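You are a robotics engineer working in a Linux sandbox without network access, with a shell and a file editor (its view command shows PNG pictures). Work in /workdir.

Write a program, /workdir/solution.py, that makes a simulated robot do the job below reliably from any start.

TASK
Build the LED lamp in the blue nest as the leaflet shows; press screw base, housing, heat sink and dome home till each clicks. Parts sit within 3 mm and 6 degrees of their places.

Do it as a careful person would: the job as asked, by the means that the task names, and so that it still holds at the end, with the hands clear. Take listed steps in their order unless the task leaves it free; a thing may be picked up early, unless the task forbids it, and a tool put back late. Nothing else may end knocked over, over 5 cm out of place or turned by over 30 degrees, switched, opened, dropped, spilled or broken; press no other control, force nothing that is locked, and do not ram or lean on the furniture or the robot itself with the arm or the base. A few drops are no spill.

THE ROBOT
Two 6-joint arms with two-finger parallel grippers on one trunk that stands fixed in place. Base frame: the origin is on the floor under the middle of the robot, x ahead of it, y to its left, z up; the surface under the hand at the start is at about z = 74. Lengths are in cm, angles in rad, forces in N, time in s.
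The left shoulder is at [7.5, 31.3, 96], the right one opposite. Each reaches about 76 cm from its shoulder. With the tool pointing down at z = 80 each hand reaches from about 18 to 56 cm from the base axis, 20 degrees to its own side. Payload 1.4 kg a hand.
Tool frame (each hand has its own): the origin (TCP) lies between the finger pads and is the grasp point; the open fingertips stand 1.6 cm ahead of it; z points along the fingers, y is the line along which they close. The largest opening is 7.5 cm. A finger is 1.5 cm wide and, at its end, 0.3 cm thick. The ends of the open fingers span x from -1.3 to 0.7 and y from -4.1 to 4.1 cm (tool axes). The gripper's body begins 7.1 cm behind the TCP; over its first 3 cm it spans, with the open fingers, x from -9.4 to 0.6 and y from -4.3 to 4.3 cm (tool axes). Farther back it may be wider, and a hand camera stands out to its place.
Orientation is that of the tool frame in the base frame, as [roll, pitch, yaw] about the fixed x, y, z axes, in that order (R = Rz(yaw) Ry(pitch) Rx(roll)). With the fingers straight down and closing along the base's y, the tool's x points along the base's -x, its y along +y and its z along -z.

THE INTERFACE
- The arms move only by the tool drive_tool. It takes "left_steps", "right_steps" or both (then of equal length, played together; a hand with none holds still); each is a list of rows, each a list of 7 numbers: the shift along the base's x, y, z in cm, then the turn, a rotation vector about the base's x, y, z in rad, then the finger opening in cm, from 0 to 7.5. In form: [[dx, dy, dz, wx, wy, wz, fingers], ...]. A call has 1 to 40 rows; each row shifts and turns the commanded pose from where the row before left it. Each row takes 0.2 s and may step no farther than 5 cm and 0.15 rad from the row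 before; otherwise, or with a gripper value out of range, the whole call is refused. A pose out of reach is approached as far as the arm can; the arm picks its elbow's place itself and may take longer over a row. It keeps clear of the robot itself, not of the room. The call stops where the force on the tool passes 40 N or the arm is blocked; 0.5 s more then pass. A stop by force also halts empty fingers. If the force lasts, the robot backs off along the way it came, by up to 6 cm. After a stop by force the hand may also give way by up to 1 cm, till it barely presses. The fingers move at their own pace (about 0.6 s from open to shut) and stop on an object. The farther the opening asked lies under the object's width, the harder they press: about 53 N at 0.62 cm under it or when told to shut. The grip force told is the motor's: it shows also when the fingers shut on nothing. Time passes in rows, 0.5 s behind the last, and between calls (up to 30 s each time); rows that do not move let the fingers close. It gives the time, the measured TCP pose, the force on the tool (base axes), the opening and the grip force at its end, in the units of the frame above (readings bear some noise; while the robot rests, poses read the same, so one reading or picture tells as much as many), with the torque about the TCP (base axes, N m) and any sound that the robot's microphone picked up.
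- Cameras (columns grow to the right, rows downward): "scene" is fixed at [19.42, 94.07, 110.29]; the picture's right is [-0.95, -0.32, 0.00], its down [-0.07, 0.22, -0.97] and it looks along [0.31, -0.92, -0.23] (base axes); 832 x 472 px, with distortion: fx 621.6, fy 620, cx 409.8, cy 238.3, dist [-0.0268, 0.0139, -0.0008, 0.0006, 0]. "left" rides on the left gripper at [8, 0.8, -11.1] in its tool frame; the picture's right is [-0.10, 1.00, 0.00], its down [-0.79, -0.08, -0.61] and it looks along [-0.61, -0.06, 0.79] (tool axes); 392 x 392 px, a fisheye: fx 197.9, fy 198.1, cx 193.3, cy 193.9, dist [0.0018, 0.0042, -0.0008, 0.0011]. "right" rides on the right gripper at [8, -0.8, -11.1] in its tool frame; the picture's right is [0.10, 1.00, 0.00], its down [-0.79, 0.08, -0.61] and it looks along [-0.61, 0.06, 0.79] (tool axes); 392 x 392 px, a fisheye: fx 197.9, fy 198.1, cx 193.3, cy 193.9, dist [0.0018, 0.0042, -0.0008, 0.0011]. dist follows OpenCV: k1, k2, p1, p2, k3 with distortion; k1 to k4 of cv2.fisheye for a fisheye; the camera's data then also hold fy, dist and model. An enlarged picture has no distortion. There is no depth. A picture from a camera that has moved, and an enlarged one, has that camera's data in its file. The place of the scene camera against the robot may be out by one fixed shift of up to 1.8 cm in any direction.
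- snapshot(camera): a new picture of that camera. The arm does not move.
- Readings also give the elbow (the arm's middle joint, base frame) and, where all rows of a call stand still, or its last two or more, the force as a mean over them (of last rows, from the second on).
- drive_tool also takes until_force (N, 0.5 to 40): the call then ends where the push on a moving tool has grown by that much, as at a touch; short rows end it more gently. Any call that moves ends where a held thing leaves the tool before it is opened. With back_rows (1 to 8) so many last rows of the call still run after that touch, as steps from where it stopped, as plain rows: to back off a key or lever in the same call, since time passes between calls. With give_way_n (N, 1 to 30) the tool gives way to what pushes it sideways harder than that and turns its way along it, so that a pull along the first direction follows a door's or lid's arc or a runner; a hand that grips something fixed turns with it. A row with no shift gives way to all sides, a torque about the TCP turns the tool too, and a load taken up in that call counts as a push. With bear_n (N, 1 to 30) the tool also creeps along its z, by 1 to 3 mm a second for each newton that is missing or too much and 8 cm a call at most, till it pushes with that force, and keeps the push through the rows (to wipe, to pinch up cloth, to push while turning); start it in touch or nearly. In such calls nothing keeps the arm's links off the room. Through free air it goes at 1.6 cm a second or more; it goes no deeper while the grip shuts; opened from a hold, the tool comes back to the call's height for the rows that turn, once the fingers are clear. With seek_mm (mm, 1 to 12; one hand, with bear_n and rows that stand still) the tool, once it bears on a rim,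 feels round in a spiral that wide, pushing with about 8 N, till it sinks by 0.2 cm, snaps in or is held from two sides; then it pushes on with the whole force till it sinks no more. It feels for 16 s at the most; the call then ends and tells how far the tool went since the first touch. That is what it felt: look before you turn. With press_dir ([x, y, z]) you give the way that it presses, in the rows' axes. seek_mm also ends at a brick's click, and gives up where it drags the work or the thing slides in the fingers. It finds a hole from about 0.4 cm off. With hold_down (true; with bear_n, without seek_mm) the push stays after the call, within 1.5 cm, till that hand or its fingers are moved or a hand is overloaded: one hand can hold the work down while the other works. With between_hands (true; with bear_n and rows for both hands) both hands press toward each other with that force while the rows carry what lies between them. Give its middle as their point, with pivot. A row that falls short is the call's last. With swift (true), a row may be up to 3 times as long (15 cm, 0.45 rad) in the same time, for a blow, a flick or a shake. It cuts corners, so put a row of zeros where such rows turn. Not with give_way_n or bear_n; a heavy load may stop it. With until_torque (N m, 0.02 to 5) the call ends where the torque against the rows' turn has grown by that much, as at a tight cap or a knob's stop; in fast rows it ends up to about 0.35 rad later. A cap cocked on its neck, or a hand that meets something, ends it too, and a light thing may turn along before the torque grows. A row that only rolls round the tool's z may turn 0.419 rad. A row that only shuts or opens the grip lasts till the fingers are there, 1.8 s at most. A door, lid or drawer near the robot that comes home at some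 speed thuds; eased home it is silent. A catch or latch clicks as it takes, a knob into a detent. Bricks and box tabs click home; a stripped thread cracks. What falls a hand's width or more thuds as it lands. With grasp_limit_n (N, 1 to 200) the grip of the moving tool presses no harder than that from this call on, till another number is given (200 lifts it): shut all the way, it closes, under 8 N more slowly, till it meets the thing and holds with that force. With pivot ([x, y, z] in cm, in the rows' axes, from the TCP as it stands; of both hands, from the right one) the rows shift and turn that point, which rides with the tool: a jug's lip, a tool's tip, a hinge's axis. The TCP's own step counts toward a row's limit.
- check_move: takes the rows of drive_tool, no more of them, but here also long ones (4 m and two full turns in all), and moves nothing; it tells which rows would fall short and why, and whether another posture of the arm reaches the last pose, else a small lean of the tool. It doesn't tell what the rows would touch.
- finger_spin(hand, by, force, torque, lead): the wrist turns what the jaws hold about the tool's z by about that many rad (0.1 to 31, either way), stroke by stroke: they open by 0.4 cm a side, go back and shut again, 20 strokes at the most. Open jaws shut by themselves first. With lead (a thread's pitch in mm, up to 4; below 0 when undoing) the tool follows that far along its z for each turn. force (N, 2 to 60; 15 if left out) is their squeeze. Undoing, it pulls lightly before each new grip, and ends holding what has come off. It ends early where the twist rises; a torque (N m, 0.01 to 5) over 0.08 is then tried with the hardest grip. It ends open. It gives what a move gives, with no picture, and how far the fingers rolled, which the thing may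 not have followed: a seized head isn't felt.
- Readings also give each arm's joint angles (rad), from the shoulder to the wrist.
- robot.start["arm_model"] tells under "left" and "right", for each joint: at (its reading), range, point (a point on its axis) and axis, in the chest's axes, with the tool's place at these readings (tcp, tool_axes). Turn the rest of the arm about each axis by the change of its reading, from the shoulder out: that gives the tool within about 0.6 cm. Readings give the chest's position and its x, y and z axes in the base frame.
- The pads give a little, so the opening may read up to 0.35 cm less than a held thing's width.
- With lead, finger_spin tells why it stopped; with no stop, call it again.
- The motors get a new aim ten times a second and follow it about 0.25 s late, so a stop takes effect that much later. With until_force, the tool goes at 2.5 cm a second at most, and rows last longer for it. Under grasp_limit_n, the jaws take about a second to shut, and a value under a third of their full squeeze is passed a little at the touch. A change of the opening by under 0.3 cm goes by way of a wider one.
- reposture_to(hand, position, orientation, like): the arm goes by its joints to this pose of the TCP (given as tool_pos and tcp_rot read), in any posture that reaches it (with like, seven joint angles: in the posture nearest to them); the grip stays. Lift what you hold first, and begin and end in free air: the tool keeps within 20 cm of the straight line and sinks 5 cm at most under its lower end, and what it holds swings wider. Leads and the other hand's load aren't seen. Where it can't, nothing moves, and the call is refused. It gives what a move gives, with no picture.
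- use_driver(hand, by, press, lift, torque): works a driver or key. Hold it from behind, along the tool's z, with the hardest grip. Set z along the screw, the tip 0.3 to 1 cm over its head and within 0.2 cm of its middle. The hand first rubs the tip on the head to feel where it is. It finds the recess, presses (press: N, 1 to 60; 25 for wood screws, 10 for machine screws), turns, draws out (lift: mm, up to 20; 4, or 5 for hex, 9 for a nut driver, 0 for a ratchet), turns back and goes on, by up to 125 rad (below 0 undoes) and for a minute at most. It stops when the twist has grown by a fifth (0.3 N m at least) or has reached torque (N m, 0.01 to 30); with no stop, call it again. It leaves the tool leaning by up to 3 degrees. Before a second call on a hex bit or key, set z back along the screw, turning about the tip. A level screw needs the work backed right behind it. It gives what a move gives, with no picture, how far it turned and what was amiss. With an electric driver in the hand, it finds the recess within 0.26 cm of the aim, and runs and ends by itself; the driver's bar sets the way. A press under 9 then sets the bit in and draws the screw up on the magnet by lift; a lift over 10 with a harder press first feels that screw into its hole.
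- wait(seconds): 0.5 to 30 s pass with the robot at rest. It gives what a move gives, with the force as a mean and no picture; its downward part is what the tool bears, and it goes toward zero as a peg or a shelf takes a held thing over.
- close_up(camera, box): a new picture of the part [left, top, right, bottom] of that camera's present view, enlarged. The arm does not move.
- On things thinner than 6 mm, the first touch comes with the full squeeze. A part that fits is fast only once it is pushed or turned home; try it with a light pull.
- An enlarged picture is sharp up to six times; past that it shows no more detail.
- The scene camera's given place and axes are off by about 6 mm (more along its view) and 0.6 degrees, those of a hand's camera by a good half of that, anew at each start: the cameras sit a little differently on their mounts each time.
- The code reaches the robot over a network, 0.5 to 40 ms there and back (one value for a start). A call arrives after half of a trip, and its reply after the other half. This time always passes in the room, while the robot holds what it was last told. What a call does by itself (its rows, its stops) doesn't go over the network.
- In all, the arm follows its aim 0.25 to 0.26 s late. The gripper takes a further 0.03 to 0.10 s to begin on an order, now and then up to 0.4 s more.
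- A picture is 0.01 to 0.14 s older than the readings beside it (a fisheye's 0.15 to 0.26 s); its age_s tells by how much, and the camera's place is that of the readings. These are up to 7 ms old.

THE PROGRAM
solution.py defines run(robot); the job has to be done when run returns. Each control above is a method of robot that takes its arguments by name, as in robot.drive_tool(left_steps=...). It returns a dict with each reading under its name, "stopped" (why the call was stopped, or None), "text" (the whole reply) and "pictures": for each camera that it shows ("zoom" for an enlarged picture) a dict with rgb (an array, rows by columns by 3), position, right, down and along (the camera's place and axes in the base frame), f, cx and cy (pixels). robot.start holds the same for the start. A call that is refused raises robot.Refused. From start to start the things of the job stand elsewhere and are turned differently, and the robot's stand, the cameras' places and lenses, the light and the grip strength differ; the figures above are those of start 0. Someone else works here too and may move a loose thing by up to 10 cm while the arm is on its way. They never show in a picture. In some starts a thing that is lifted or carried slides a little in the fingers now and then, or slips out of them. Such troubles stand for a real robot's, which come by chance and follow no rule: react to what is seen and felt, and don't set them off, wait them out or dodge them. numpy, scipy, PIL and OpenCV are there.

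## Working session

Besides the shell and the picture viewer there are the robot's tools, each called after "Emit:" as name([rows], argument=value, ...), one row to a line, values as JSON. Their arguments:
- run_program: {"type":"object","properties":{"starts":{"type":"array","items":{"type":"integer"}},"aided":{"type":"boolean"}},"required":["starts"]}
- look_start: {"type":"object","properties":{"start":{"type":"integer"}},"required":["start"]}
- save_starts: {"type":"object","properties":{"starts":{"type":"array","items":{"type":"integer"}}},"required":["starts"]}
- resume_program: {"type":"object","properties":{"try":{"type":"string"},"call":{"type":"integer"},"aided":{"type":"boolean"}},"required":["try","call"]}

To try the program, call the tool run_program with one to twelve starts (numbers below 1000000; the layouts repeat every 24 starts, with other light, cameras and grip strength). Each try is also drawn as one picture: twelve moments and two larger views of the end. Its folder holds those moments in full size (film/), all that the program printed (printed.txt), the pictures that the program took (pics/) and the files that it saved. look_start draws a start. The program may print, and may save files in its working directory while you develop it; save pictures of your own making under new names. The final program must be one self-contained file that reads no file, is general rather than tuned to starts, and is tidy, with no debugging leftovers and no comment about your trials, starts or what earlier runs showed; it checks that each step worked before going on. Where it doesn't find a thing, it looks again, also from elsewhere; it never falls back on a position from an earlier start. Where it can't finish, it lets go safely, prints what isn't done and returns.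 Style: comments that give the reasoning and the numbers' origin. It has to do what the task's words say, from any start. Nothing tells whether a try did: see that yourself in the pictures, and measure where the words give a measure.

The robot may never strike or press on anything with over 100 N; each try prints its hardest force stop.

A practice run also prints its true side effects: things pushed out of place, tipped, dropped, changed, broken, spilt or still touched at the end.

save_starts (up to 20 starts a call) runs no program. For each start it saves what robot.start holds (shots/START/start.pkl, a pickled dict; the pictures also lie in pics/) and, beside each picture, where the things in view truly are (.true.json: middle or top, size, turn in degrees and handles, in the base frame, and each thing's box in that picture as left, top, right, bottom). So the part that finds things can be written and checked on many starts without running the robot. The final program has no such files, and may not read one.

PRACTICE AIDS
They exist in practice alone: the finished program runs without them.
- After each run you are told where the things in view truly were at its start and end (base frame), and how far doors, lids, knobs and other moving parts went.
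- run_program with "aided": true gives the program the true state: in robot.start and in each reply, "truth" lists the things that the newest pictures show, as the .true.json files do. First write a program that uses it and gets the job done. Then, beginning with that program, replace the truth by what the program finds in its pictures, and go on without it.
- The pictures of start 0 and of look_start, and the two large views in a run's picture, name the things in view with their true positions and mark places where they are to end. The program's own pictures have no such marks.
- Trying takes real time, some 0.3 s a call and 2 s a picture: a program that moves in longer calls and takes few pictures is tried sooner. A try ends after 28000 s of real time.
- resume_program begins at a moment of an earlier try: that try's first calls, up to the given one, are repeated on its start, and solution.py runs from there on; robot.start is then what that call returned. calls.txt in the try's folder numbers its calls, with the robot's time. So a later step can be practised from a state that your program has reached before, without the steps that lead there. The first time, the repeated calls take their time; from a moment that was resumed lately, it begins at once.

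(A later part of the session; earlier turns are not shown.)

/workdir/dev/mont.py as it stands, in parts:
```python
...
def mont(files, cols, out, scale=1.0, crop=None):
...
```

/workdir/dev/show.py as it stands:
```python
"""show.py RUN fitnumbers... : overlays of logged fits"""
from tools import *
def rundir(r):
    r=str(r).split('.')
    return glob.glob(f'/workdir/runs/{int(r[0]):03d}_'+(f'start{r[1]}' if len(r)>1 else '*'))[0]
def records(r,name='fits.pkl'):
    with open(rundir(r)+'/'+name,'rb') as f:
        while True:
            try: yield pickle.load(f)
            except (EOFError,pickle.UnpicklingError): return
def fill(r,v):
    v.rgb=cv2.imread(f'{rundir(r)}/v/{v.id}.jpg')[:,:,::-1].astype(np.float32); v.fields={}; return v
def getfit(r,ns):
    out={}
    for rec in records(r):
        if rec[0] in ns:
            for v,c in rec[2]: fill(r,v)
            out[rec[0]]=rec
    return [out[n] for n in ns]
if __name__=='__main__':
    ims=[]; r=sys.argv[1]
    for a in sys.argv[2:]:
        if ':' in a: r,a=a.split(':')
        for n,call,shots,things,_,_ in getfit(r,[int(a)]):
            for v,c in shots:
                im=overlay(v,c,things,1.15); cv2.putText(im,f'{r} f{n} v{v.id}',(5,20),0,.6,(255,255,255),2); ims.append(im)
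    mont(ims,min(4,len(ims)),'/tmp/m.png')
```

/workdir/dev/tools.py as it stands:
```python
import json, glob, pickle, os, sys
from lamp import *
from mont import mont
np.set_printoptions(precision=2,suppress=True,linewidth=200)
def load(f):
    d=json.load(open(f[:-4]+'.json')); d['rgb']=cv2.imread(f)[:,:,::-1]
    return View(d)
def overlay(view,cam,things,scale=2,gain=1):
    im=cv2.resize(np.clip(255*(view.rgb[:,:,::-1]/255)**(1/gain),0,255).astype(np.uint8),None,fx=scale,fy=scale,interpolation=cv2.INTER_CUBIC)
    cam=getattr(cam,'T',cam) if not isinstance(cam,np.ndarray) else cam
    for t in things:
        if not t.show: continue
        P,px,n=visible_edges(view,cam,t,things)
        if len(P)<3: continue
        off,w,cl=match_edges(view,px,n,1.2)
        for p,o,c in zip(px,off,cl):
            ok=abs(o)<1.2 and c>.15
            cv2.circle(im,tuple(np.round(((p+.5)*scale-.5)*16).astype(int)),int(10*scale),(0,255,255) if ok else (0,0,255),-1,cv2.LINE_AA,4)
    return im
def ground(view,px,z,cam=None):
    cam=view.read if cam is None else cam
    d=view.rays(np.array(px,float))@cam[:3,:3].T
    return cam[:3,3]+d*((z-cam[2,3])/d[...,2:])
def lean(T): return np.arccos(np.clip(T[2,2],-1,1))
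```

View /tmp/m.png

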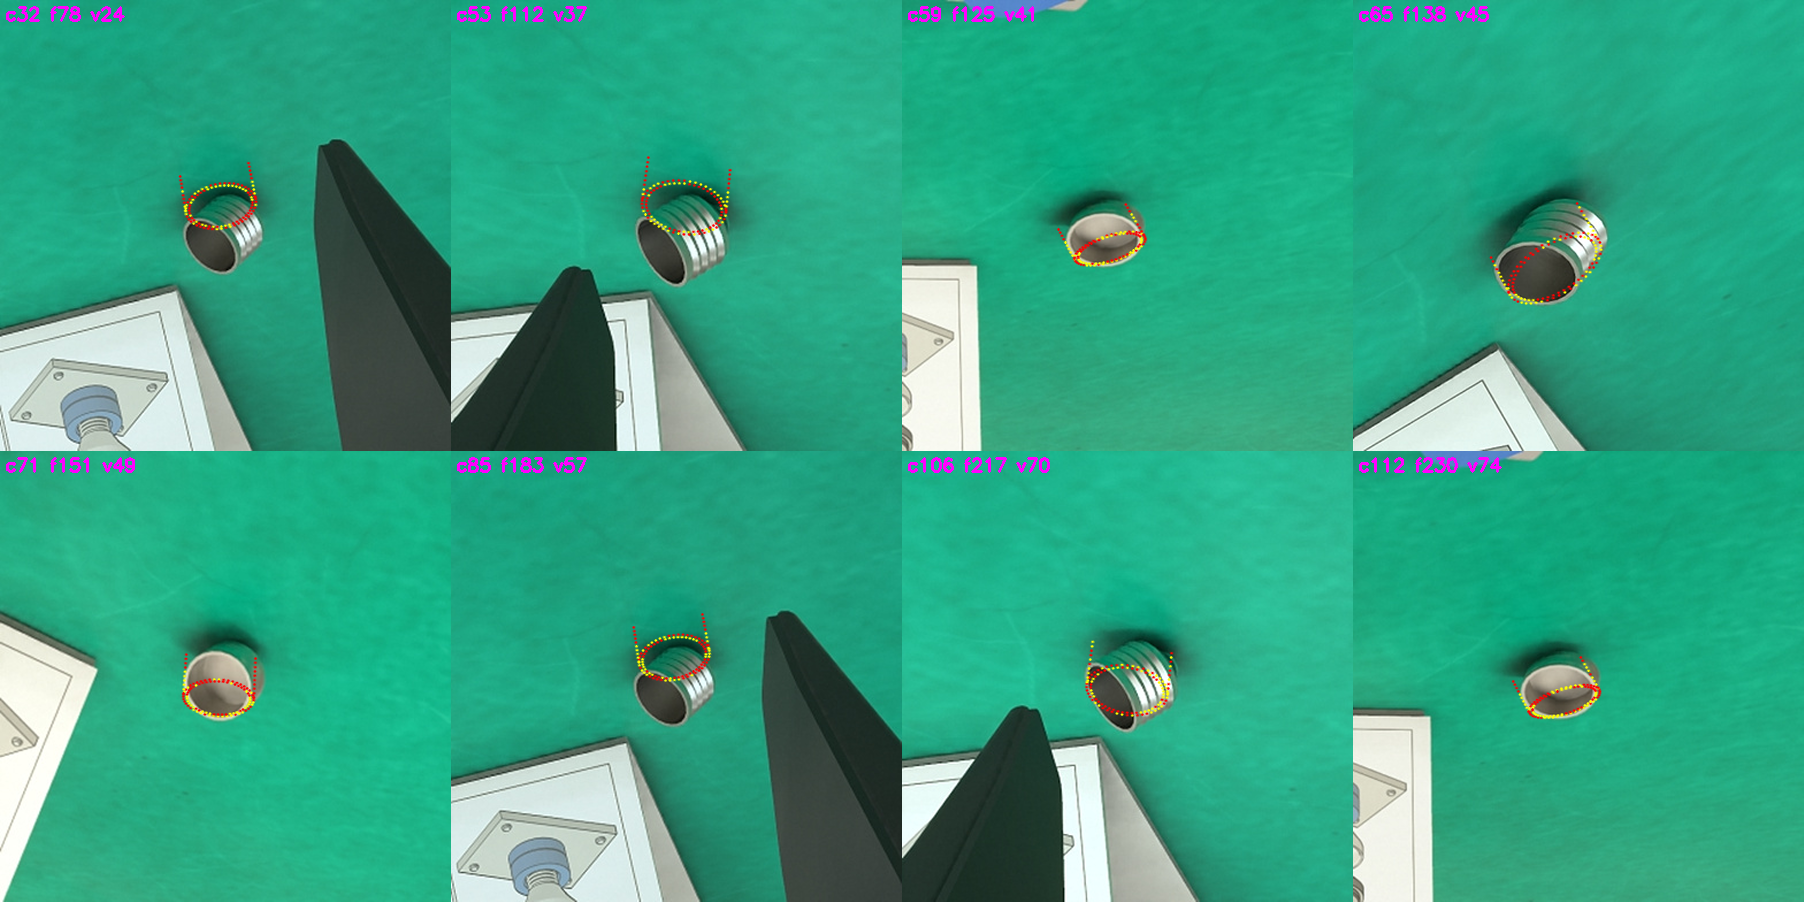

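```bash
cd /workdir/dev && head -c 9000 ../runs/050_start178/log.txt; echo; sed -n 1,36p ../runs/050_start178/calls.txt | cut -c1-150; cat build.sh; ls
```

```text
[1 3s] go left [ 0.13 -0.13  0.03] [-0.16 -0.25 -0.12] [29.87 33.13 95.97]
[2 3s] mount left None [  8.04   0.85 -10.92] f1 0.98
[3 6s] go right [-0.16 -0.07 -0.04] [ 0.13 -0.32 -0.02] [ 30.16 -32.93  96.04]
[4 6s] mount right None [  7.70  -0.71 -10.52] f2 0.97
[5 9s] go left [-0.08 -0.05  0.03] [0.14 0.26 0.23] [36.08 14.05 99.97]
[7 9s] find_nest left True [ 0.00 -0.00 -0.11] [ 0.32  1.11 -0.00] [51.02 -0.71 74.00] lean[0.00 0.00] yaw-90.5 f3 0.98
[8 9s] identify [65.25 -3.75] 0.96 lamp housing [63.23 -2.61 74.02] TRUE [63.2, -1.8] z74.0 tilt0 yaw23.0 f9 scrba:0.31/74.0 lamho:0.96/74.0 drisl:0.00/73.9 heasi:0.00/74.1 diobo:0.00/75.9 difdo:0.00/74.3
[9 9s] identify [ 43.75 -17.75] 1.00 diffuser dome [ 44.13 -18.18  74.07] TRUE [44.3, -17.4] z74.0 tilt0 yaw97.0 f15 scrba:0.16/74.1 lamho:0.00/73.5 drisl:0.00/73.9 heasi:0.00/74.3 diobo:0.00/75.9 difdo:1.00/74.1
[10 9s] identify [ 33.75 -18.50] 0.90 heat sink [ 34.00 -19.03  74.30] TRUE [34.4, -18.7] z74.0 tilt0 yaw-59.0 f21 scrba:0.00/73.2 lamho:0.00/73.6 drisl:0.30/74.6 heasi:0.90/74.3 diobo:0.00/75.6 difdo:0.00/73.9
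[11 9s] identify [45.75 25.75] 0.87 diode board [46.41 25.73 75.85] TRUE [46.2, 26.3] z75.8 tilt0 yaw-119.0 f27 scrba:0.00/74.0 lamho:0.17/73.9 drisl:0.00/73.9 heasi:0.00/74.0 diobo:0.87/75.9 difdo:0.00/74.4
[12 9s] holder parho:0.77/73.1 [43.78 20.95 74.00] lean[0.00 0.00] yaw-119.7 TRUE [43.7, 21.7] z74.0 tilt0 yaw-119.0 f28
[13 9s] identify [62.50  6.75] 0.97 screw base [63.23  6.71 73.99] TRUE [63.1, 7.5] z74.0 tilt0 yaw-155.0 f34 scrba:0.97/74.0 lamho:0.00/73.5 drisl:0.34/74.4 heasi:0.00/74.0 diobo:0.00/75.6 difdo:0.00/74.0
[14 9s] identify [ 45.75 -11.25] 0.95 driver sleeve [ 45.48 -10.71  73.88] TRUE [45.5, -9.9] z74.0 tilt0 yaw47.0 f40 scrba:0.00/73.9 lamho:0.00/74.0 drisl:0.95/73.9 heasi:0.00/73.8 diobo:0.00/75.7 difdo:0.00/73.9
[15 9s] identify [69.00 12.00] 0.19 diffuser dome [74.00  9.92 73.94]  f46 scrba:0.00/74.1 lamho:0.00/74.0 drisl:0.00/73.9 heasi:0.00/74.0 diobo:0.00/75.8 difdo:0.19/73.9
[15 9s] PLAN screw base left yaw -22 tilt 33 endyaw -34
[16 19s] go left [ 0.08  0.05 -0.25] [-0.33  0.32 -0.25] [62.65  6.86 84.76]
[17 21s] go left [-0.05  0.10 -0.45] [-0.33  0.32 -0.25] [62.78  6.81 80.30]
[18 21s] TROUBLE the screw base is not where it was seen
[20 23s] RELEASE screw base
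[22 26s] go left [ 0.21 -0.05  0.88] [-0.26 -0.51  0.03] [62.46  6.91 82.20]
[23 28s] go left [ 0.14 -0.05 -0.07] [-0.04 -0.11  0.00] [62.32  6.96 84.58]
[24 31s] go left [-0.13  0.11  0.06] [-0.15 -0.44  0.27] [ 36.13  13.89 100.05]
[26 31s] find_nest left True [ 0.01 -0.02 -0.15] [0.45 1.13 0.13] [51.02 -0.71 74.00] lean[0.00 0.00] yaw-90.5 f52 0.97
[27 31s] identify [65.25 -3.75] 0.94 lamp housing [63.22 -2.57 74.05] TRUE [63.2, -1.8] z74.0 tilt0 yaw23.0 f58 scrba:0.31/73.9 lamho:0.94/74.0 drisl:0.00/74.0 heasi:0.00/74.5 diobo:0.00/75.9 difdo:0.00/73.9
[28 31s] identify [ 43.75 -17.75] 1.00 diffuser dome [ 44.15 -18.21  74.03] TRUE [44.3, -17.4] z74.0 tilt0 yaw97.0 f64 scrba:0.17/74.1 lamho:0.00/73.4 drisl:0.00/74.0 heasi:0.00/74.4 diobo:0.00/75.8 difdo:1.00/74.0
[29 31s] identify [ 33.75 -18.00] 0.89 heat sink [ 34.02 -19.05  74.29] TRUE [34.4, -18.7] z74.0 tilt0 yaw-59.0 f70 scrba:0.00/73.3 lamho:0.00/73.6 drisl:0.32/74.6 heasi:0.89/74.3 diobo:0.00/75.6 difdo:0.00/73.8
[30 31s] identify [45.75 25.75] 0.85 diode board [46.36 25.71 75.93] TRUE [46.2, 26.3] z75.8 tilt0 yaw-119.0 f76 scrba:0.00/73.9 lamho:0.17/74.0 drisl:0.00/73.9 heasi:0.00/74.0 diobo:0.85/75.9 difdo:0.00/74.1
[31 31s] holder parho:0.76/73.1 [43.78 20.93 74.00] lean[0.00 0.00] yaw-119.6 TRUE [43.7, 21.7] z74.0 tilt0 yaw-119.0 f77
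[32 31s] identify [65.75 15.25] 0.25 driver sleeve [63.93 15.15 73.93]  f83 scrba:0.00/74.0 lamho:0.00/74.0 drisl:0.25/73.9 heasi:0.00/74.0 diobo:0.00/75.9 difdo:0.00/74.0
[33 31s] identify [ 45.75 -11.25] 0.95 driver sleeve [ 45.51 -10.76  73.83] TRUE [45.5, -9.9] z74.0 tilt0 yaw47.0 f89 scrba:0.00/73.9 lamho:0.00/74.0 drisl:0.95/73.8 heasi:0.00/73.7 diobo:0.00/75.8 difdo:0.00/74.1
[34 40s] go left [ 0.12  0.05 -0.18] [-0.28 -0.29 -0.08] [29.87 32.97 96.33]
[35 43s] go right [-0.08  0.02  0.12] [-0.24  0.18 -0.44] [ 36.08 -14.02  99.88]
[37 43s] find_nest right True [-0.28 -0.94  0.11] [-0.58  0.97 -2.25] [51.02 -0.71 74.00] lean[0.00 0.00] yaw-90.5 f90 0.97
[38 47s] go right [-0.12  0.07 -0.10] [-0.06 -0.46  0.36] [ 30.40 -32.13  95.99]
[39 50s] go left [ 0.10 -0.05 -0.01] [0.53 0.36 0.14] [29.89 16.07 95.16]
[41 50s] find_nest left True [ 0.00  0.13 -0.02] [0.70 0.82 0.20] [51.02 -0.71 74.00] lean[0.00 0.00] yaw-90.5 f91 0.98
[42 50s] identify [ 55.75 -36.75] 0.27 screw base [ 55.04 -37.12  73.98]  f97 scrba:0.27/74.0 lamho:0.00/73.9 drisl:0.00/73.9 heasi:0.00/73.9 diobo:0.00/75.9 difdo:0.00/73.9
[43 54s] go left [ 0.23 -0.01 -0.08] [-0.13 -0.52 -0.09] [29.77 32.88 96.10]
[44 57s] go right [-0.14  0.05 -0.06] [-0.14  0.17  0.26] [ 30.42 -15.11  94.95]
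[46 57s] find_nest right True [-0.32 -0.88  0.22] [-1.25  0.62 -1.99] [51.02 -0.71 74.00] lean[0.00 0.00] yaw-90.5 f98 0.97
[47 57s] identify [55.75 37.50] 0.33 screw base [54.99 38.19 73.98]  f104 scrba:0.33/74.0 lamho:0.00/74.0 drisl:0.00/73.9 heasi:0.00/74.0 diobo:0.00/75.9 difdo:0.00/74.0
[48 61s] go right [-0.03 -0.09 -0.07] [ 0.05 -0.40 -0.00] [ 30.35 -32.03  95.85]
[49 64s] go left [-0.01 -0.07 -0.08] [-0.07  0.21 -0.06] [44.01 25.94 96.10]
[51 64s] find_nest left True [ 0.10 -0.21  0.03] [-0.80  1.22  0.01] [51.02 -0.71 74.00] lean[0.00 0.00] yaw-90.5 f105 0.96
[52 64s] identify [71.50  2.25] 0.58 diffuser dome [76.30 -1.23 74.14] TRUE [44.3, -17.4] z74.0 tilt0 yaw97.0 f111 scrba:0.00/74.0 lamho:0.37/74.0 drisl:0.00/74.2 heasi:0.00/73.8 diobo:0.00/75.6 difdo:0.58/74.1
[53 64s] identify [65.75 15.50] 0.00 screw base [63.55 16.22 74.03]  f117 scrba:0.00/74.0 lamho:0.00/73.9 drisl:0.00/73.8 heasi:0.00/74.0 diobo:0.00/75.7 difdo:0.00/74.0
[54 69s] go left [-0.11  0.02 -0.16] [-0.35 -0.02  0.08] [30.01 33.19 96.13]
[55 72s] go right [ 0.06  0.07 -0.01] [-0.35  0.22 -0.13] [ 44.26 -25.19  95.79]
[57 72s] find_nest right True [-0.41 -0.96  0.15] [ 0.18  1.38 -2.26] [51.02 -0.71 74.00] lean[0.00 0.00] yaw-90.5 f118 0.97
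[58 72s] identify [71.25 -2.75] 0.57 diffuser dome [76.02  1.01 74.21] TRUE [44.3, -17.4] z74.0 tilt0 yaw97.0 f124 scrba:0.00/74.1 lamho:0.46/74.1 drisl:0.00/73.9 heasi:0.00/74.1 diobo:0.00/75.8 difdo:0.57/74.2
[59 72s] identify [66.00 14.50] 0.41 screw base [66.26 14.81 74.00]  f130 scrba:0.41/74.0 lamho:0.00/74.0 drisl:0.00/74.0 heasi:0.00/74.0 diobo:0.00/75.8 difdo:0.00/74.0
[60 77s] go right [-0.20  0.07 -0.02] [0.21 0.03 0.18] [ 30.61 -32.11  95.87]
[61 81s] go left [ 0.15  0.02 -0.14] [ 0.12  0.34 -0.09] [43.75  6.19 96.11]
[63 81s] find_nest left True [-0.03  0.02 -0.29] [ 0.68  1.33 -0.04] [51.02 -0.71 74.00] lean[0.00 0.00] yaw-90.5 f131 0.98
[64 81s] identify [71.50 -6.75] 0.00 screw base [72.05 -5.59 74.11]  f137 scrba:0.00/74.1 lamho:0.00/73.9 drisl:0.00/73.8 heasi:0.00/73.9 diobo:0.00/75.9 difdo:0.00/74.4
[65 81s] identify [66.00 15.25] 0.36 screw base [65.86 15.11 73.99]  f143 scrba:0.36/74.0 lamho:0.00/73.5 drisl:0.00/74.0 heasi:0.00/74.0 diobo:0.00/75.5 difdo:0.00/73.9
[66 87s] go left [-0.12  0.02 -0.04] [-0.29  0.23 -0.08] [30.15 32.96 96.33]
[67 91s] go right [-0.15  0.33 -0.13] [-0.07  0.10  0.17] [44.56 -5.37 95.98]
[69 91s] find_nest right True [-0.14 -1.11 -0.12] [-0.62  1.30 -2.15] [51.02 -0.71 74.00] lean[0.00 0.00] yaw-90.5 f144 0.95
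[70 91s] identify [71.25  6.50] 0.29 diffuser dome [74.39 11.44 73.93]  f150 scrba:0.00/74.0 lamho:0.22/73.8 drisl:0.00/73.9 heasi:0.00/74.2 diobo:0.00/75.7 difdo:0.29/73.9
[71 91s] identify [66.00 14.75] 0.34 screw base [66.30 14.94 73.95]  f156 scrba:0.34/73.9 lamho:0.00/73.9 drisl:0.00/74.1 heasi:0.00/74.1 diobo:0.00/75.8 difdo:0.00/74.0
[71 91s] TROUBLE the screw base is nowhere to be seen
[73 95s] RELEASE screw base
[75 98s] go left [0.10 0.06 0.13] [ 0.04 -0.25  0.17] [30.05 32.90 99.03]
[76 102s] go right [-0.26  0.12 -0.13] [ 0.03  0.38 -0.06] [ 30.40 -32.01  96.25]
[77 105s] go left [0.11 0.10 0.04] [0.14 0.37 0.23] [ 35.92  13.88 100.25]
[79 105s] find_nest left True [-0.01  0.02 -0.06] [0.37 1.11 0.12] [51.02 -0.71 74.00] lean[0.00 0.00] yaw-90.5 f157 0.97
[80 105s] identify [65.50 -4.00] 0.93 lamp housing [63.17 -2.52 74.14] TRUE [63.2, -1.8] z74.0 tilt0 yaw23.0 f163 scrba:0.00/74.2 lamho:0.93/74.1 drisl:0.00/73.9 heasi:0.00/74.3 diobo:0.00/75.8 difdo:0.00/74.0
[81 105s] identify [ 33.75 -18.75] 0.90 heat sink [ 33.98 -18.96  74.39] TRUE [34.4, -18.7] z74.0 tilt0 yaw-59.0 f169 scrba:0.00/73.1 lamho:0.00/73.6 drisl:0.30/74.7 heasi:0.90/74.4 diobo:0.00/75.7 difdo:0.00/73.9
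[82 105s] identify [ 43.75 -17.75] 1.00 diffuser dome [ 44.13 -18.20  74.07] TRUE [44.3, -17.4] z74.0 tilt0 yaw97.0 f175 scrba:0.17/74.1 lamho:0.00/73.6 drisl:0.00/73.7 heasi:0.00/74.3 diobo:0.00/75.8 difdo:1.00/74.1
[83 105s] identify [45.75 25.75] 0.87 diode board [46.33 25.76 75.99] TRUE [46.2, 26.3] z75.8 tilt0 yaw-119.0 f181 scrba:0.00/74.1 lamho:0.18/74.1 drisl:0.00/74.2 heasi
1 2.8 s drive_tool
2 3.0 s close_up
3 5.8 s drive_tool
4 6.1 s close_up
5 9.1 s drive_tool
6 9.4 s snapshot
7 9.6 s close_up
8 10.2 s close_up
9 10.8 s close_up
10 11.4 s close_up
11 11.9 s close_up
12 12.2 s close_up
13 13.1 s close_up
14 13.8 s close_up
15 14.5 s close_up
16 18.9 s drive_tool
17 20.7 s drive_tool
18 21.0 s close_up
19 22.0 s drive_tool
20 23.0 s drive_tool
21 24.0 s drive_tool
22 25.6 s drive_tool
23 27.5 s drive_tool
24 31.4 s drive_tool
25 31.7 s snapshot
26 32.0 s close_up
27 32.5 s close_up
28 33.0 s close_up
29 33.6 s close_up
30 34.2 s close_up
31 34.5 s close_up
32 35.4 s close_up
33 36.1 s close_up
34 39.6 s drive_tool
35 42.8 s drive_tool
36 43.1 s snapshot
#!/bin/bash
# build.sh dev|final
cd /workdir/dev
python3 - <<'PY'
import glob
parts=[open(f).read().strip('\n') for f in sorted(glob.glob('src/*.py'))]
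open('lamp.py','w').write(parts[0]+'\n\n'+'\n\n\n'.join(parts[1:])+'\n')
PY
python3 -c "import lamp" || exit 1
if [ "$1" = final ]; then cp lamp.py ../solution.py; else cat > ../solution.py <<PY
import os
os.environ['OMP_NUM_THREADS']=os.environ['OPENBLAS_NUM_THREADS']='1'
import sys; sys.path.insert(0,'/workdir/dev')
import debug
def run(robot): debug.run(robot,'${1:-full}')
PY
fi
__pycache__
atcall.py
build.sh
cal1.py
debug.py
debug_023.py
ed.py
exps.py
exps_old.py
fa.py
fr.py
fr2.py
helds.py
hs.py
ja.py
kin.py
lamp.py
lamp_023.py
last.sh
leads.py
lib0.py
models.py
mont.py
names.py
perview.py
pinch.py
planmap.py
plot.py
qa.py
sa.py
seg.sh
show.py
slv.py
src
src_015
src_023
st.sh
summ.py
t_a.py
t_board.py
t_search.py
t_tab.py
thold.py
tmount.py
tools.py
tprior.py
w.sh
which
yaws.py
zs.py
```

```bash
cd /workdir/dev && cat > t_a.py <<'E'
from show import *
r='50.178'
ims=[]; seen=set()
for rec in records(r):
    n,call,shots,things=rec[:4]
    if call in (13,15,18) :
        for v,c in shots:
            if v.id in seen: continue
            seen.add(v.id)
            im=overlay(fill(r,v),c,things,1.15); cv2.putText(im,f'c{call} f{n} v{v.id}',(5,20),0,.6,(255,0,255),2); ims.append(im)
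    if call>20: break
mont(ims,3,'/tmp/m.png')
E
OMP_NUM_THREADS=1 python3 t_a.py; grep -h "screw base is not where" ../runs/*/log.txt | wc -l; grep -l "screw base is not where" ../runs/*/log.txt; for p in "lamp housing" "driver sleeve" "driver board" "heat sink" "diode board" "diffuser dome"; do echo $p $(grep -l "$p is not where" ../runs/*/log.txt | wc -l); done
```

```text
18
../runs/020_start28/log.txt
../runs/023_start32/log.txt
../runs/025_start24/log.txt
../runs/026_start35/log.txt
../runs/026_start50/log.txt
../runs/026_start53/log.txt
../runs/026_start56/log.txt
../runs/026_start57/log.txt
../runs/027_start74/log.txt
../runs/027_start75/log.txt
../runs/027_start83/log.txt
../runs/030_start100/log.txt
../runs/030_start107/log.txt
../runs/031_start126/log.txt
../runs/049_start144/log.txt
../runs/050_start171/log.txt
../runs/050_start174/log.txt
../runs/050_start178/log.txt
lamp housing 5
driver sleeve 1
driver board 4
heat sink 1
diode board 0
diffuser dome 4
```

View /tmp/m.png

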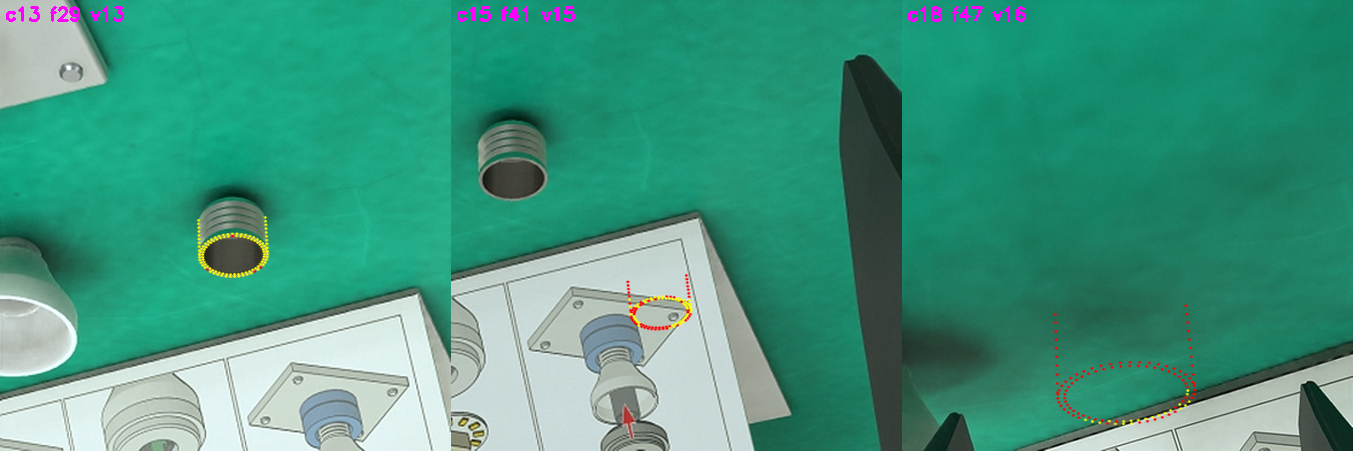

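```bash
cd /workdir/dev && cat src/1_vision.py
```

```text
# ---------------------------------------------------------------- poses (4 x 4, cm)

UP = np.array([0.0, 0.0, 1.0])


def turn(vector):
    return cv2.Rodrigues(np.array(vector, float))[0]


def turn_vector(matrix):
    return Rotation.from_matrix(matrix).as_rotvec()


def pose(place=(0, 0, 0), axes=None):
    T = np.eye(4)
    T[:3, 3] = place
    if axes is not None:
        T[:3, :3] = axes
    return T


def apply(T, points):
    return np.asarray(points, float) @ T[:3, :3].T + T[:3, 3]


def unit(v):
    v = np.asarray(v, float)
    return v / np.maximum(np.linalg.norm(v, axis=-1, keepdims=True), 1e-12)


def spun(angle):
    return pose(axes=turn(angle * UP))


def raised(T, height):
    return pose(height * UP) @ T


def heading(T):
    return np.arctan2(T[1, 0], T[0, 0])


def upright(T):
    return pose(T[:3, 3]) @ spun(heading(T))


def wrapped(angle, period=2 * np.pi):
    return (angle + period / 2) % period - period / 2


def ring(radius, height, count=16):
    a = np.arange(count) * 2 * np.pi / count
    return np.c_[radius * np.cos(a), radius * np.sin(a), np.full(count, float(height))]


def difference(A, B):
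    """Shift and rotation vector, in the outer frame, that lead from pose B to pose A."""
    return np.r_[A[:3, 3] - B[:3, 3], turn_vector(A[:3, :3] @ B[:3, :3].T)]


def moved(T, step):
    return pose(T[:3, 3] + step[:3], turn(step[3:]) @ T[:3, :3])


# ---------------------------------------------------------------- solids


class Lathe:
    """A solid of revolution. Profile rows are (radius, height, whether an edge shows there)."""

    def __init__(self, profile, at=(0, 0, 0), outline=True, count=48):
        self.profile = np.array(profile, float)
        self.at = np.array(at, float)
        self.outline = outline
        self.count = count
        self.per_side = np.ceil(np.abs(np.diff(self.profile[:, 1])) / 0.2 - 0.3).astype(int)

    def edges(self, eye):
        """Points and tangents of its sharp rims and of its outline as seen from eye."""
        eye = eye - self.at
        points = [ring(r, z, self.count) for r, z, sharp in self.profile if sharp]
        tangents = [np.cross(UP, ring(1, 0, self.count))] * len(points)
        if self.outline and self.per_side.sum():
            k = np.repeat(np.arange(len(self.per_side)), self.per_side)
            s = np.concatenate([(np.arange(n) + 0.5) / n for n in self.per_side if n])
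            dr, dz = (self.profile[k + 1] - self.profile[k])[:, :2].T
            r, z = self.profile[k, 0] + s * dr, self.profile[k, 1] + s * dz
            # The outline lies where the surface normal is square to the line of sight.
            cosine = (r + dr / dz * (eye[2] - z)) / max(np.hypot(eye[0], eye[1]), 1e-6)
            half = np.where(np.abs(cosine) < 0.95, np.arccos(np.clip(cosine, -1, 1)), np.nan)
            for b in np.arctan2(eye[1], eye[0]) + np.array([half, -half]):
                points.append(np.c_[r * np.cos(b), r * np.sin(b), z])
                tangents.append(unit(np.c_[dr * np.cos(b), dr * np.sin(b), dz]))
        if not points:
            return np.zeros((0, 3)), np.zeros((0, 3))
        return np.vstack(points) + self.at, np.vstack(tangents)

    def depth(self, eye, rays):
        """Distance along each unit ray to the first hit, or infinity."""
        o = eye - self.at
        result = np.full(len(rays), np.inf)
        size = np.hypot(self.profile[:, 0], self.profile[:, 1]).max()
        near = o @ o - (rays @ o) ** 2 < size ** 2
        d = rays[near]
        r0, z0 = self.profile[:-1, 0, None], self.profile[:-1, 1, None]
        dr, dz = np.diff(self.profile[:, 0])[:, None], np.diff(self.profile[:, 1])[:, None]
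        dz = np.where(np.abs(dz) < 1e-3, 1e-3, dz)
        # Each profile segment is a cone: dz * radius = u + v * distance.
        u, v = r0 * dz + dr * (o[2] - z0), dr * d[:, 2]
        a = dz ** 2 * (d[:, 0] ** 2 + d[:, 1] ** 2) - v ** 2
        b = dz ** 2 * (d[:, :2] @ o[:2]) - u * v
        c = dz ** 2 * (o[:2] @ o[:2]) - u ** 2
        with np.errstate(invalid="ignore", divide="ignore"):
            root = np.sqrt(b * b - a * c)
            t = np.array([(-b - root) / a, (-b + root) / a])
            s = (o[2] + t * d[:, 2] - z0) / dz
            result[near] = np.where((s >= 0) & (s <= 1) & (t > 0), t, np.inf).min(axis=(0, 1))
        return result


class Block:
    """A box between two corners. With show=False it only hides what lies behind it."""

    def __init__(self, low, high, show=True, spacing=0.15):
        self.low, self.high = np.array(low, float), np.array(high, float)
        self.counts = (((self.high - self.low) / spacing).astype(int) * show).tolist()

    def edges(self, eye):
        points, tangents = [np.zeros((0, 3))], [np.zeros((0, 3))]
        for axis, n in enumerate(self.counts):
            for corner in ((0, 0), (0, 1), (1, 0), (1, 1)) if n > 1 else ():
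                share = np.tile(np.insert(np.array(corner, float), axis, 0), (n, 1))
                share[:, axis] = (np.arange(n) + 1) / (n + 1)
                points.append(self.low + share * (self.high - self.low))
                tangents.append(np.tile(np.eye(3)[axis], (n, 1)))
        return np.vstack(points), np.vstack(tangents)

    def depth(self, eye, rays):
        with np.errstate(invalid="ignore", divide="ignore"):
            a, b = (self.low - eye) / rays, (self.high - eye) / rays
            enter, leave = np.minimum(a, b).max(axis=1), np.maximum(a, b).min(axis=1)
            return np.where((enter < leave) & (enter > 0), enter, np.inf)


class Slab(Block):
    """A plate with rounded edges: only its outline is sharp in a picture."""

    def __init__(self, low, high, radius):
        super().__init__(np.array(low) + 0.4 * radius, np.array(high) - 0.4 * radius)
        self.core = Block(np.array(low) + radius, np.array(high) - radius, spacing=0.35)
        self.radius = radius

    def edges(self, eye):
        points, tangents = self.core.edges(eye)
        outward = np.sign(points - (self.low + self.high) / 2) * (1 - tangents)
        normal = unit(np.cross(tangents, points - eye))
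        normal *= np.sign(np.sum(normal * outward, axis=1))[:, None]
        points = points + self.radius * normal
        points[(normal * outward < -1e-9).any(axis=1)] = np.nan
        return points, tangents


class Hull:
    """A convex solid that only hides what lies behind it."""

    def __init__(self, corners):
        self.faces = np.unique(ConvexHull(corners).equations.round(6), axis=0)

    def hit(self, eye, rays):
        """Distance along each ray to the solid, and the number of the face that it meets."""
        slope = rays @ self.faces[:, :3].T
        far = -(self.faces[:, :3] @ eye + self.faces[:, 3]) / np.where(slope == 0, 1e-12, slope)
        enter = np.where(slope < 0, far, -np.inf)
        leave = np.where(slope < 0, np.inf, far).min(axis=1)
        first = enter.max(axis=1)
        return np.where((first < leave) & (first > 0), first, np.inf), enter.argmax(axis=1)

    def depth(self, eye, rays):
        return self.hit(eye, rays)[0]


class Wire:
    """A chain of straight edges that hides nothing."""

    def __init__(self, corners):
        corners = np.array(corners, float)
        sides = np.diff(corners, axis=0)
        share = np.linspace(0.15, 0.85, 12)[:, None, None]
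        self.points = (corners[:-1] + share * sides).reshape(-1, 3)
        self.tangents = np.tile(unit(sides), (len(share), 1))

    def edges(self, eye):
        return self.points, self.tangents

    def depth(self, eye, rays):
        return np.full(len(rays), np.inf)


# ---------------------------------------------------------------- pictures and fitting


class Node:
    """A pose to be fitted: a camera, or a thing made of solids.

    shift (cm) and tilt (rad) say how far it may lie from the first guess, as one
    number or one for each axis; with no shift the pose is taken as known.
    """

    def __init__(self, T, solids=(), shift=0.0, tilt=0.0, show=True):
        self.T, self.guess = T.copy(), T.copy()
        self.solids, self.show = solids, show
        self.spread = np.r_[np.ones(3) * shift, np.ones(3) * tilt] + 1e-6
        self.free = np.any(shift)
        self.tally = np.zeros((1, 2))  # for each picture: its edge points borne out, and those in sight

    @property
    def quality(self):
        """The share of its visible edge points that the pictures bear out."""
        matched, seen = self.tally.sum(axis=0)
        return matched / max(seen, 20)

    def edges(self, eye):
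        points, tangents = zip(*(solid.edges(apply(inverse(self.T), eye)) for solid in self.solids))
        return apply(self.T, np.vstack(points)), np.vstack(tangents) @ self.T[:3, :3].T

    def depth(self, eye, rays):
        eye, rays = apply(inverse(self.T), eye), rays @ self.T[:3, :3]
        return np.min([solid.depth(eye, rays) for solid in self.solids], axis=0)


def joined(nodes, shift=0.0, tilt=0.0):
    """Several things as one, in the frame of the first."""
    back = inverse(nodes[0].T)
    return Node(nodes[0].T, [Node(back @ node.T, node.solids) for node in nodes], shift, tilt)


class View:
    """One picture with its lens, and the camera's pose as the robot reads it."""

    def __init__(self, picture):
        self.rgb = np.asarray(picture["rgb"], np.float32)
        self.size = np.array(self.rgb.shape[1::-1])
        self.focal = np.array([picture["f"], picture.get("fy", picture["f"])], float)
        self.middle = np.array([picture["cx"], picture["cy"]], float)
        self.fisheye = picture["dist"] if picture.get("model") == "fisheye" else None
        axes = np.array([picture["right"], picture["down"], picture["along"]], float).T
        self.read = pose(picture["position"], Rotation.from_matrix(axes).as_matrix())

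    def _bend(self, angle):
        return 1 + sum(k * angle ** (2 * i + 2) for i, k in enumerate(self.fisheye))

    def pixels(self, points):
        """Where points, given in the camera's frame, lie in the picture."""
        if self.fisheye is None:
            flat = points[..., :2] / np.maximum(points[..., 2:], 1e-3)
        else:
            r = np.maximum(np.linalg.norm(points[..., :2], axis=-1, keepdims=True), 1e-9)
            angle = np.arctan2(r, points[..., 2:])
            flat = points[..., :2] / r * angle * self._bend(angle)
        return flat * self.focal + self.middle

    def rays(self, pixels):
        flat = (np.asarray(pixels, float) - self.middle) / self.focal
        if self.fisheye is None:
            return unit(np.concatenate([flat, np.ones_like(flat[..., :1])], axis=-1))
        r = angle = np.maximum(np.linalg.norm(flat, axis=-1, keepdims=True), 1e-9)
        for _ in range(3):
            angle = r / self._bend(angle)
        return np.concatenate([flat / r * np.sin(angle), np.cos(angle)], axis=-1)

    def holds(self, pixels, margin=3):
        inside = ((pixels > margin) & (pixels < self.size - 1 - margin)).all(axis=-1)
        if self.fisheye is not None:  # the lit disc ends 1.07 rad off the axis
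            inside &= np.linalg.norm((pixels - self.middle) / self.focal, axis=-1) < 1.04
        return inside

    def colours(self, pixels, image=None):
        grid = np.asarray(pixels, np.float32)
        flat = grid.reshape(len(grid), -1, 2)
        image = self.rgb if image is None else image
        values = cv2.remap(image, flat, None, cv2.INTER_LINEAR, borderMode=cv2.BORDER_REPLICATE)
        return values.reshape(grid.shape[:-1] + image.shape[2:])


def visible_edges(view, camera, thing, things):
    """The thing's edge points in sight: place, pixel and the edge's normal there."""
    eye, back = camera[:3, 3], inverse(camera)
    points, tangents = thing.edges(eye)
    index = np.flatnonzero(view.holds(view.pixels(apply(back, points))))
    for other in things:
        sight = points[index] - eye
        far = np.linalg.norm(sight, axis=1)
        index = index[other.depth(eye, sight / far[:, None]) > far - 0.04]
    points, tangents = points[index], tangents[index]
    pixels = view.pixels(apply(back, points))
    along = unit(view.pixels(apply(back, points + 0.01 * tangents)) - pixels)
    return points, pixels, np.c_[-along[:, 1], along[:, 0]]


def find_steps(view, pixels, normals, reach):
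    """Colour steps across each edge point: their offsets (px) and how clear they are (0 to 1)."""
    offsets = np.arange(-reach - 3.0, reach + 4)
    along = np.c_[normals[:, 1], -normals[:, 0]]
    # Averaging along the edge takes the grain out without blurring the step.
    sideways = np.linspace(-3, 3, 5) if view.fisheye is None else np.linspace(-1, 1, 3)
    grid = (pixels[:, None, None] + offsets[None, :, None, None] * normals[:, None, None]
            + sideways[None, None, :, None] * along[:, None, None])
    line = view.colours(grid).mean(axis=2)
    slope = 0.7 * (line[:, 3:-1] - line[:, 1:-3]) + 0.3 * (line[:, 4:] - line[:, :-4])
    slope = np.linalg.norm(slope, axis=2)
    before, at, after = slope[:, :-2], slope[:, 1:-1], slope[:, 2:]
    peak = (at > before) & (at >= after)
    place = offsets[3:-3] + np.where(
        peak, 0.5 * (after - before) / np.maximum(2 * at - before - after, 1e-6), 0)
    clear = np.maximum(at - 6, 0)  # grain alone gives steps of up to about 6 grey levels
    return place, np.where(peak, clear / (clear + 15), 0)


def match_edges(view, pixels, normals, width):
    """For each edge point, the offset of the likeliest step within about width px, and its weight."""
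    place, clear = find_steps(view, pixels, normals, int(2.5 * width + 1))
    score = clear * np.exp(-0.5 * (place / width) ** 2)
    best = score.argmax(axis=1)
    rows = np.arange(len(best))
    score, total = score[rows, best], score.sum(axis=1)
    return place[rows, best], score * score / (total + 0.05), clear[rows, best]


def fit(shots, things, start=0.3):
    """Move the free cameras and things until their edges lie on the pictures' edges.

    shots are (view, camera) pairs. Edges are first sought about start cm from where
    they are expected, then in an ever narrower band, down to 0.2 mm or about a pixel.
    """
    nodes = [camera for _, camera in shots] + list(things)
    free = [node for node in nodes if node.free]
    slot = {id(node): slice(6 * i, 6 * i + 6) for i, node in enumerate(free)}
    prior = np.concatenate([node.spread for node in free]) ** -2
    bands = np.geomspace(start, 0.02, int(np.log(start / 0.02) / np.log(1.45)) + 2)
    for band in (start, *bands, 0.02):
        normal_matrix = np.diag(prior)
        pull = prior * np.concatenate([difference(node.guess, node.T) for node in free])
        for node in nodes:
            node.tally = np.zeros((len(shots), 2))
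        for shot, (view, camera) in enumerate(shots):
            back = inverse(camera.T)
            for thing in things:
                if not thing.show or not (thing.free or camera.free):
                    continue
                points, pixels, normals = visible_edges(view, camera.T, thing, things)
                if len(points) < 3:
                    continue
                # Pixels that an edge moves along its normal for each cm along x, y and z.
                nudged = view.pixels(apply(back, points[:, None] + 0.01 * np.eye(3)))
                gain = np.einsum("nij,nj->ni", nudged - pixels[:, None], normals) / 0.01
                scale = np.median(np.linalg.norm(gain, axis=1))
                width = max(band * scale, 1.2 if view.fisheye is None else 0.8)
                offset, weight, clear = match_edges(view, pixels, normals, width)
                matched = (np.abs(offset) < max(width, 0.035 * scale)) & (clear > 0.15)
                rows = np.zeros((len(points), len(prior)))
                for node, sign in ((thing, 1), (camera, -1)):
                    node.tally[shot] += matched.sum(), len(points)
                    if node.free:
                        lever = points - node.T[:3, 3]
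                        rows[:, slot[id(node)]] = sign * np.c_[gain, np.cross(lever, gain)]
                weight = 0.15 * weight / width ** 2  # neighbouring points share their errors
                normal_matrix += rows.T @ (rows * weight[:, None])
                pull += rows.T @ (weight * offset)
        step = np.linalg.solve(normal_matrix, pull)
        for node in free:
            node.T = moved(node.T, step[slot[id(node)]])


def edge_field(view, shrink):
    """How clearly an edge runs through each pixel of the shrunk picture, as a vector at twice
    the edge normal's angle, so that light-to-dark and dark-to-light count alike."""
    small = cv2.resize(view.rgb, None, fx=1 / shrink, fy=1 / shrink, interpolation=cv2.INTER_AREA)
    gx, gy = (cv2.Sobel(small, cv2.CV_32F, *order, ksize=3) / 4 for order in ((1, 0), (0, 1)))
    field = np.dstack([(gx * gx - gy * gy).sum(axis=2), 2 * (gx * gy).sum(axis=2)])
    strength = np.maximum(np.sqrt(np.linalg.norm(field, axis=2, keepdims=True)) - 6, 0)
    return cv2.GaussianBlur((unit(field) * strength / (strength + 30)).astype(np.float32), (0, 0), 1.0)


def along_sight(T, camera, reach, step):
    """A pose, and its copies up to reach cm nearer and farther."""
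    ray, n = unit((T - camera)[:3, 3]), int(reach / step + 0.01)
    return [pose(k * step * ray) @ T for k in sorted(range(-n, n + 1), key=abs)]


def search(view, camera, solids, guesses, others, reach, grain=0.12):
    """Slide a thing from each guessed pose up to reach cm across the picture, in steps of grain cm.

    Gives the poses of the matches that lie apart in the picture, the best first.
    """
    eye, back = camera[:3, 3], inverse(camera)
    scale = view.focal[0] / np.linalg.norm(guesses[0][:3, 3] - eye)
    shrink = max(1.0, grain * scale)
    n = int(reach * scale / shrink) + 1
    field = np.pad(edge_field(view, shrink), ((n, n + 1), (n, n + 1), (0, 0)))
    found = []
    for guess in guesses:
        thing = Node(guess, solids)
        points, pixels, normals = visible_edges(view, camera, thing, [thing, *others])
        if len(points) < 15:
            continue
        doubled = np.c_[normals[:, 0] ** 2 - normals[:, 1] ** 2, 2 * normals[:, 0] * normals[:, 1]]
        cells = np.round((pixels + 0.5) / shrink - 0.5).astype(int)
        score = sum(field[v:v + 2 * n + 1, u:u + 2 * n + 1] @ d
                    for (u, v), d in zip(cells, doubled.astype(np.float32))) / len(points)
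        peaks = score >= cv2.dilate(score, np.ones((9, 9)))
        centre = apply(back, points.mean(axis=0))
        for cell in np.argwhere(peaks)[np.argsort(-score[peaks])[:6]]:
            ray = view.rays(view.pixels(centre) + shrink * (cell[::-1] - n))
            shift = camera[:3, :3] @ (ray * np.linalg.norm(centre) - centre)
            found.append((score[tuple(cell)], cell, pose(shift) @ guess))
    found = sorted(found, key=lambda match: -match[0])[:30]
    return [T for i, (_, cell, T) in enumerate(found)
            if all(np.abs(cell - better).max() > 3 for _, better, _ in found[:i])] or guesses[:1]
```

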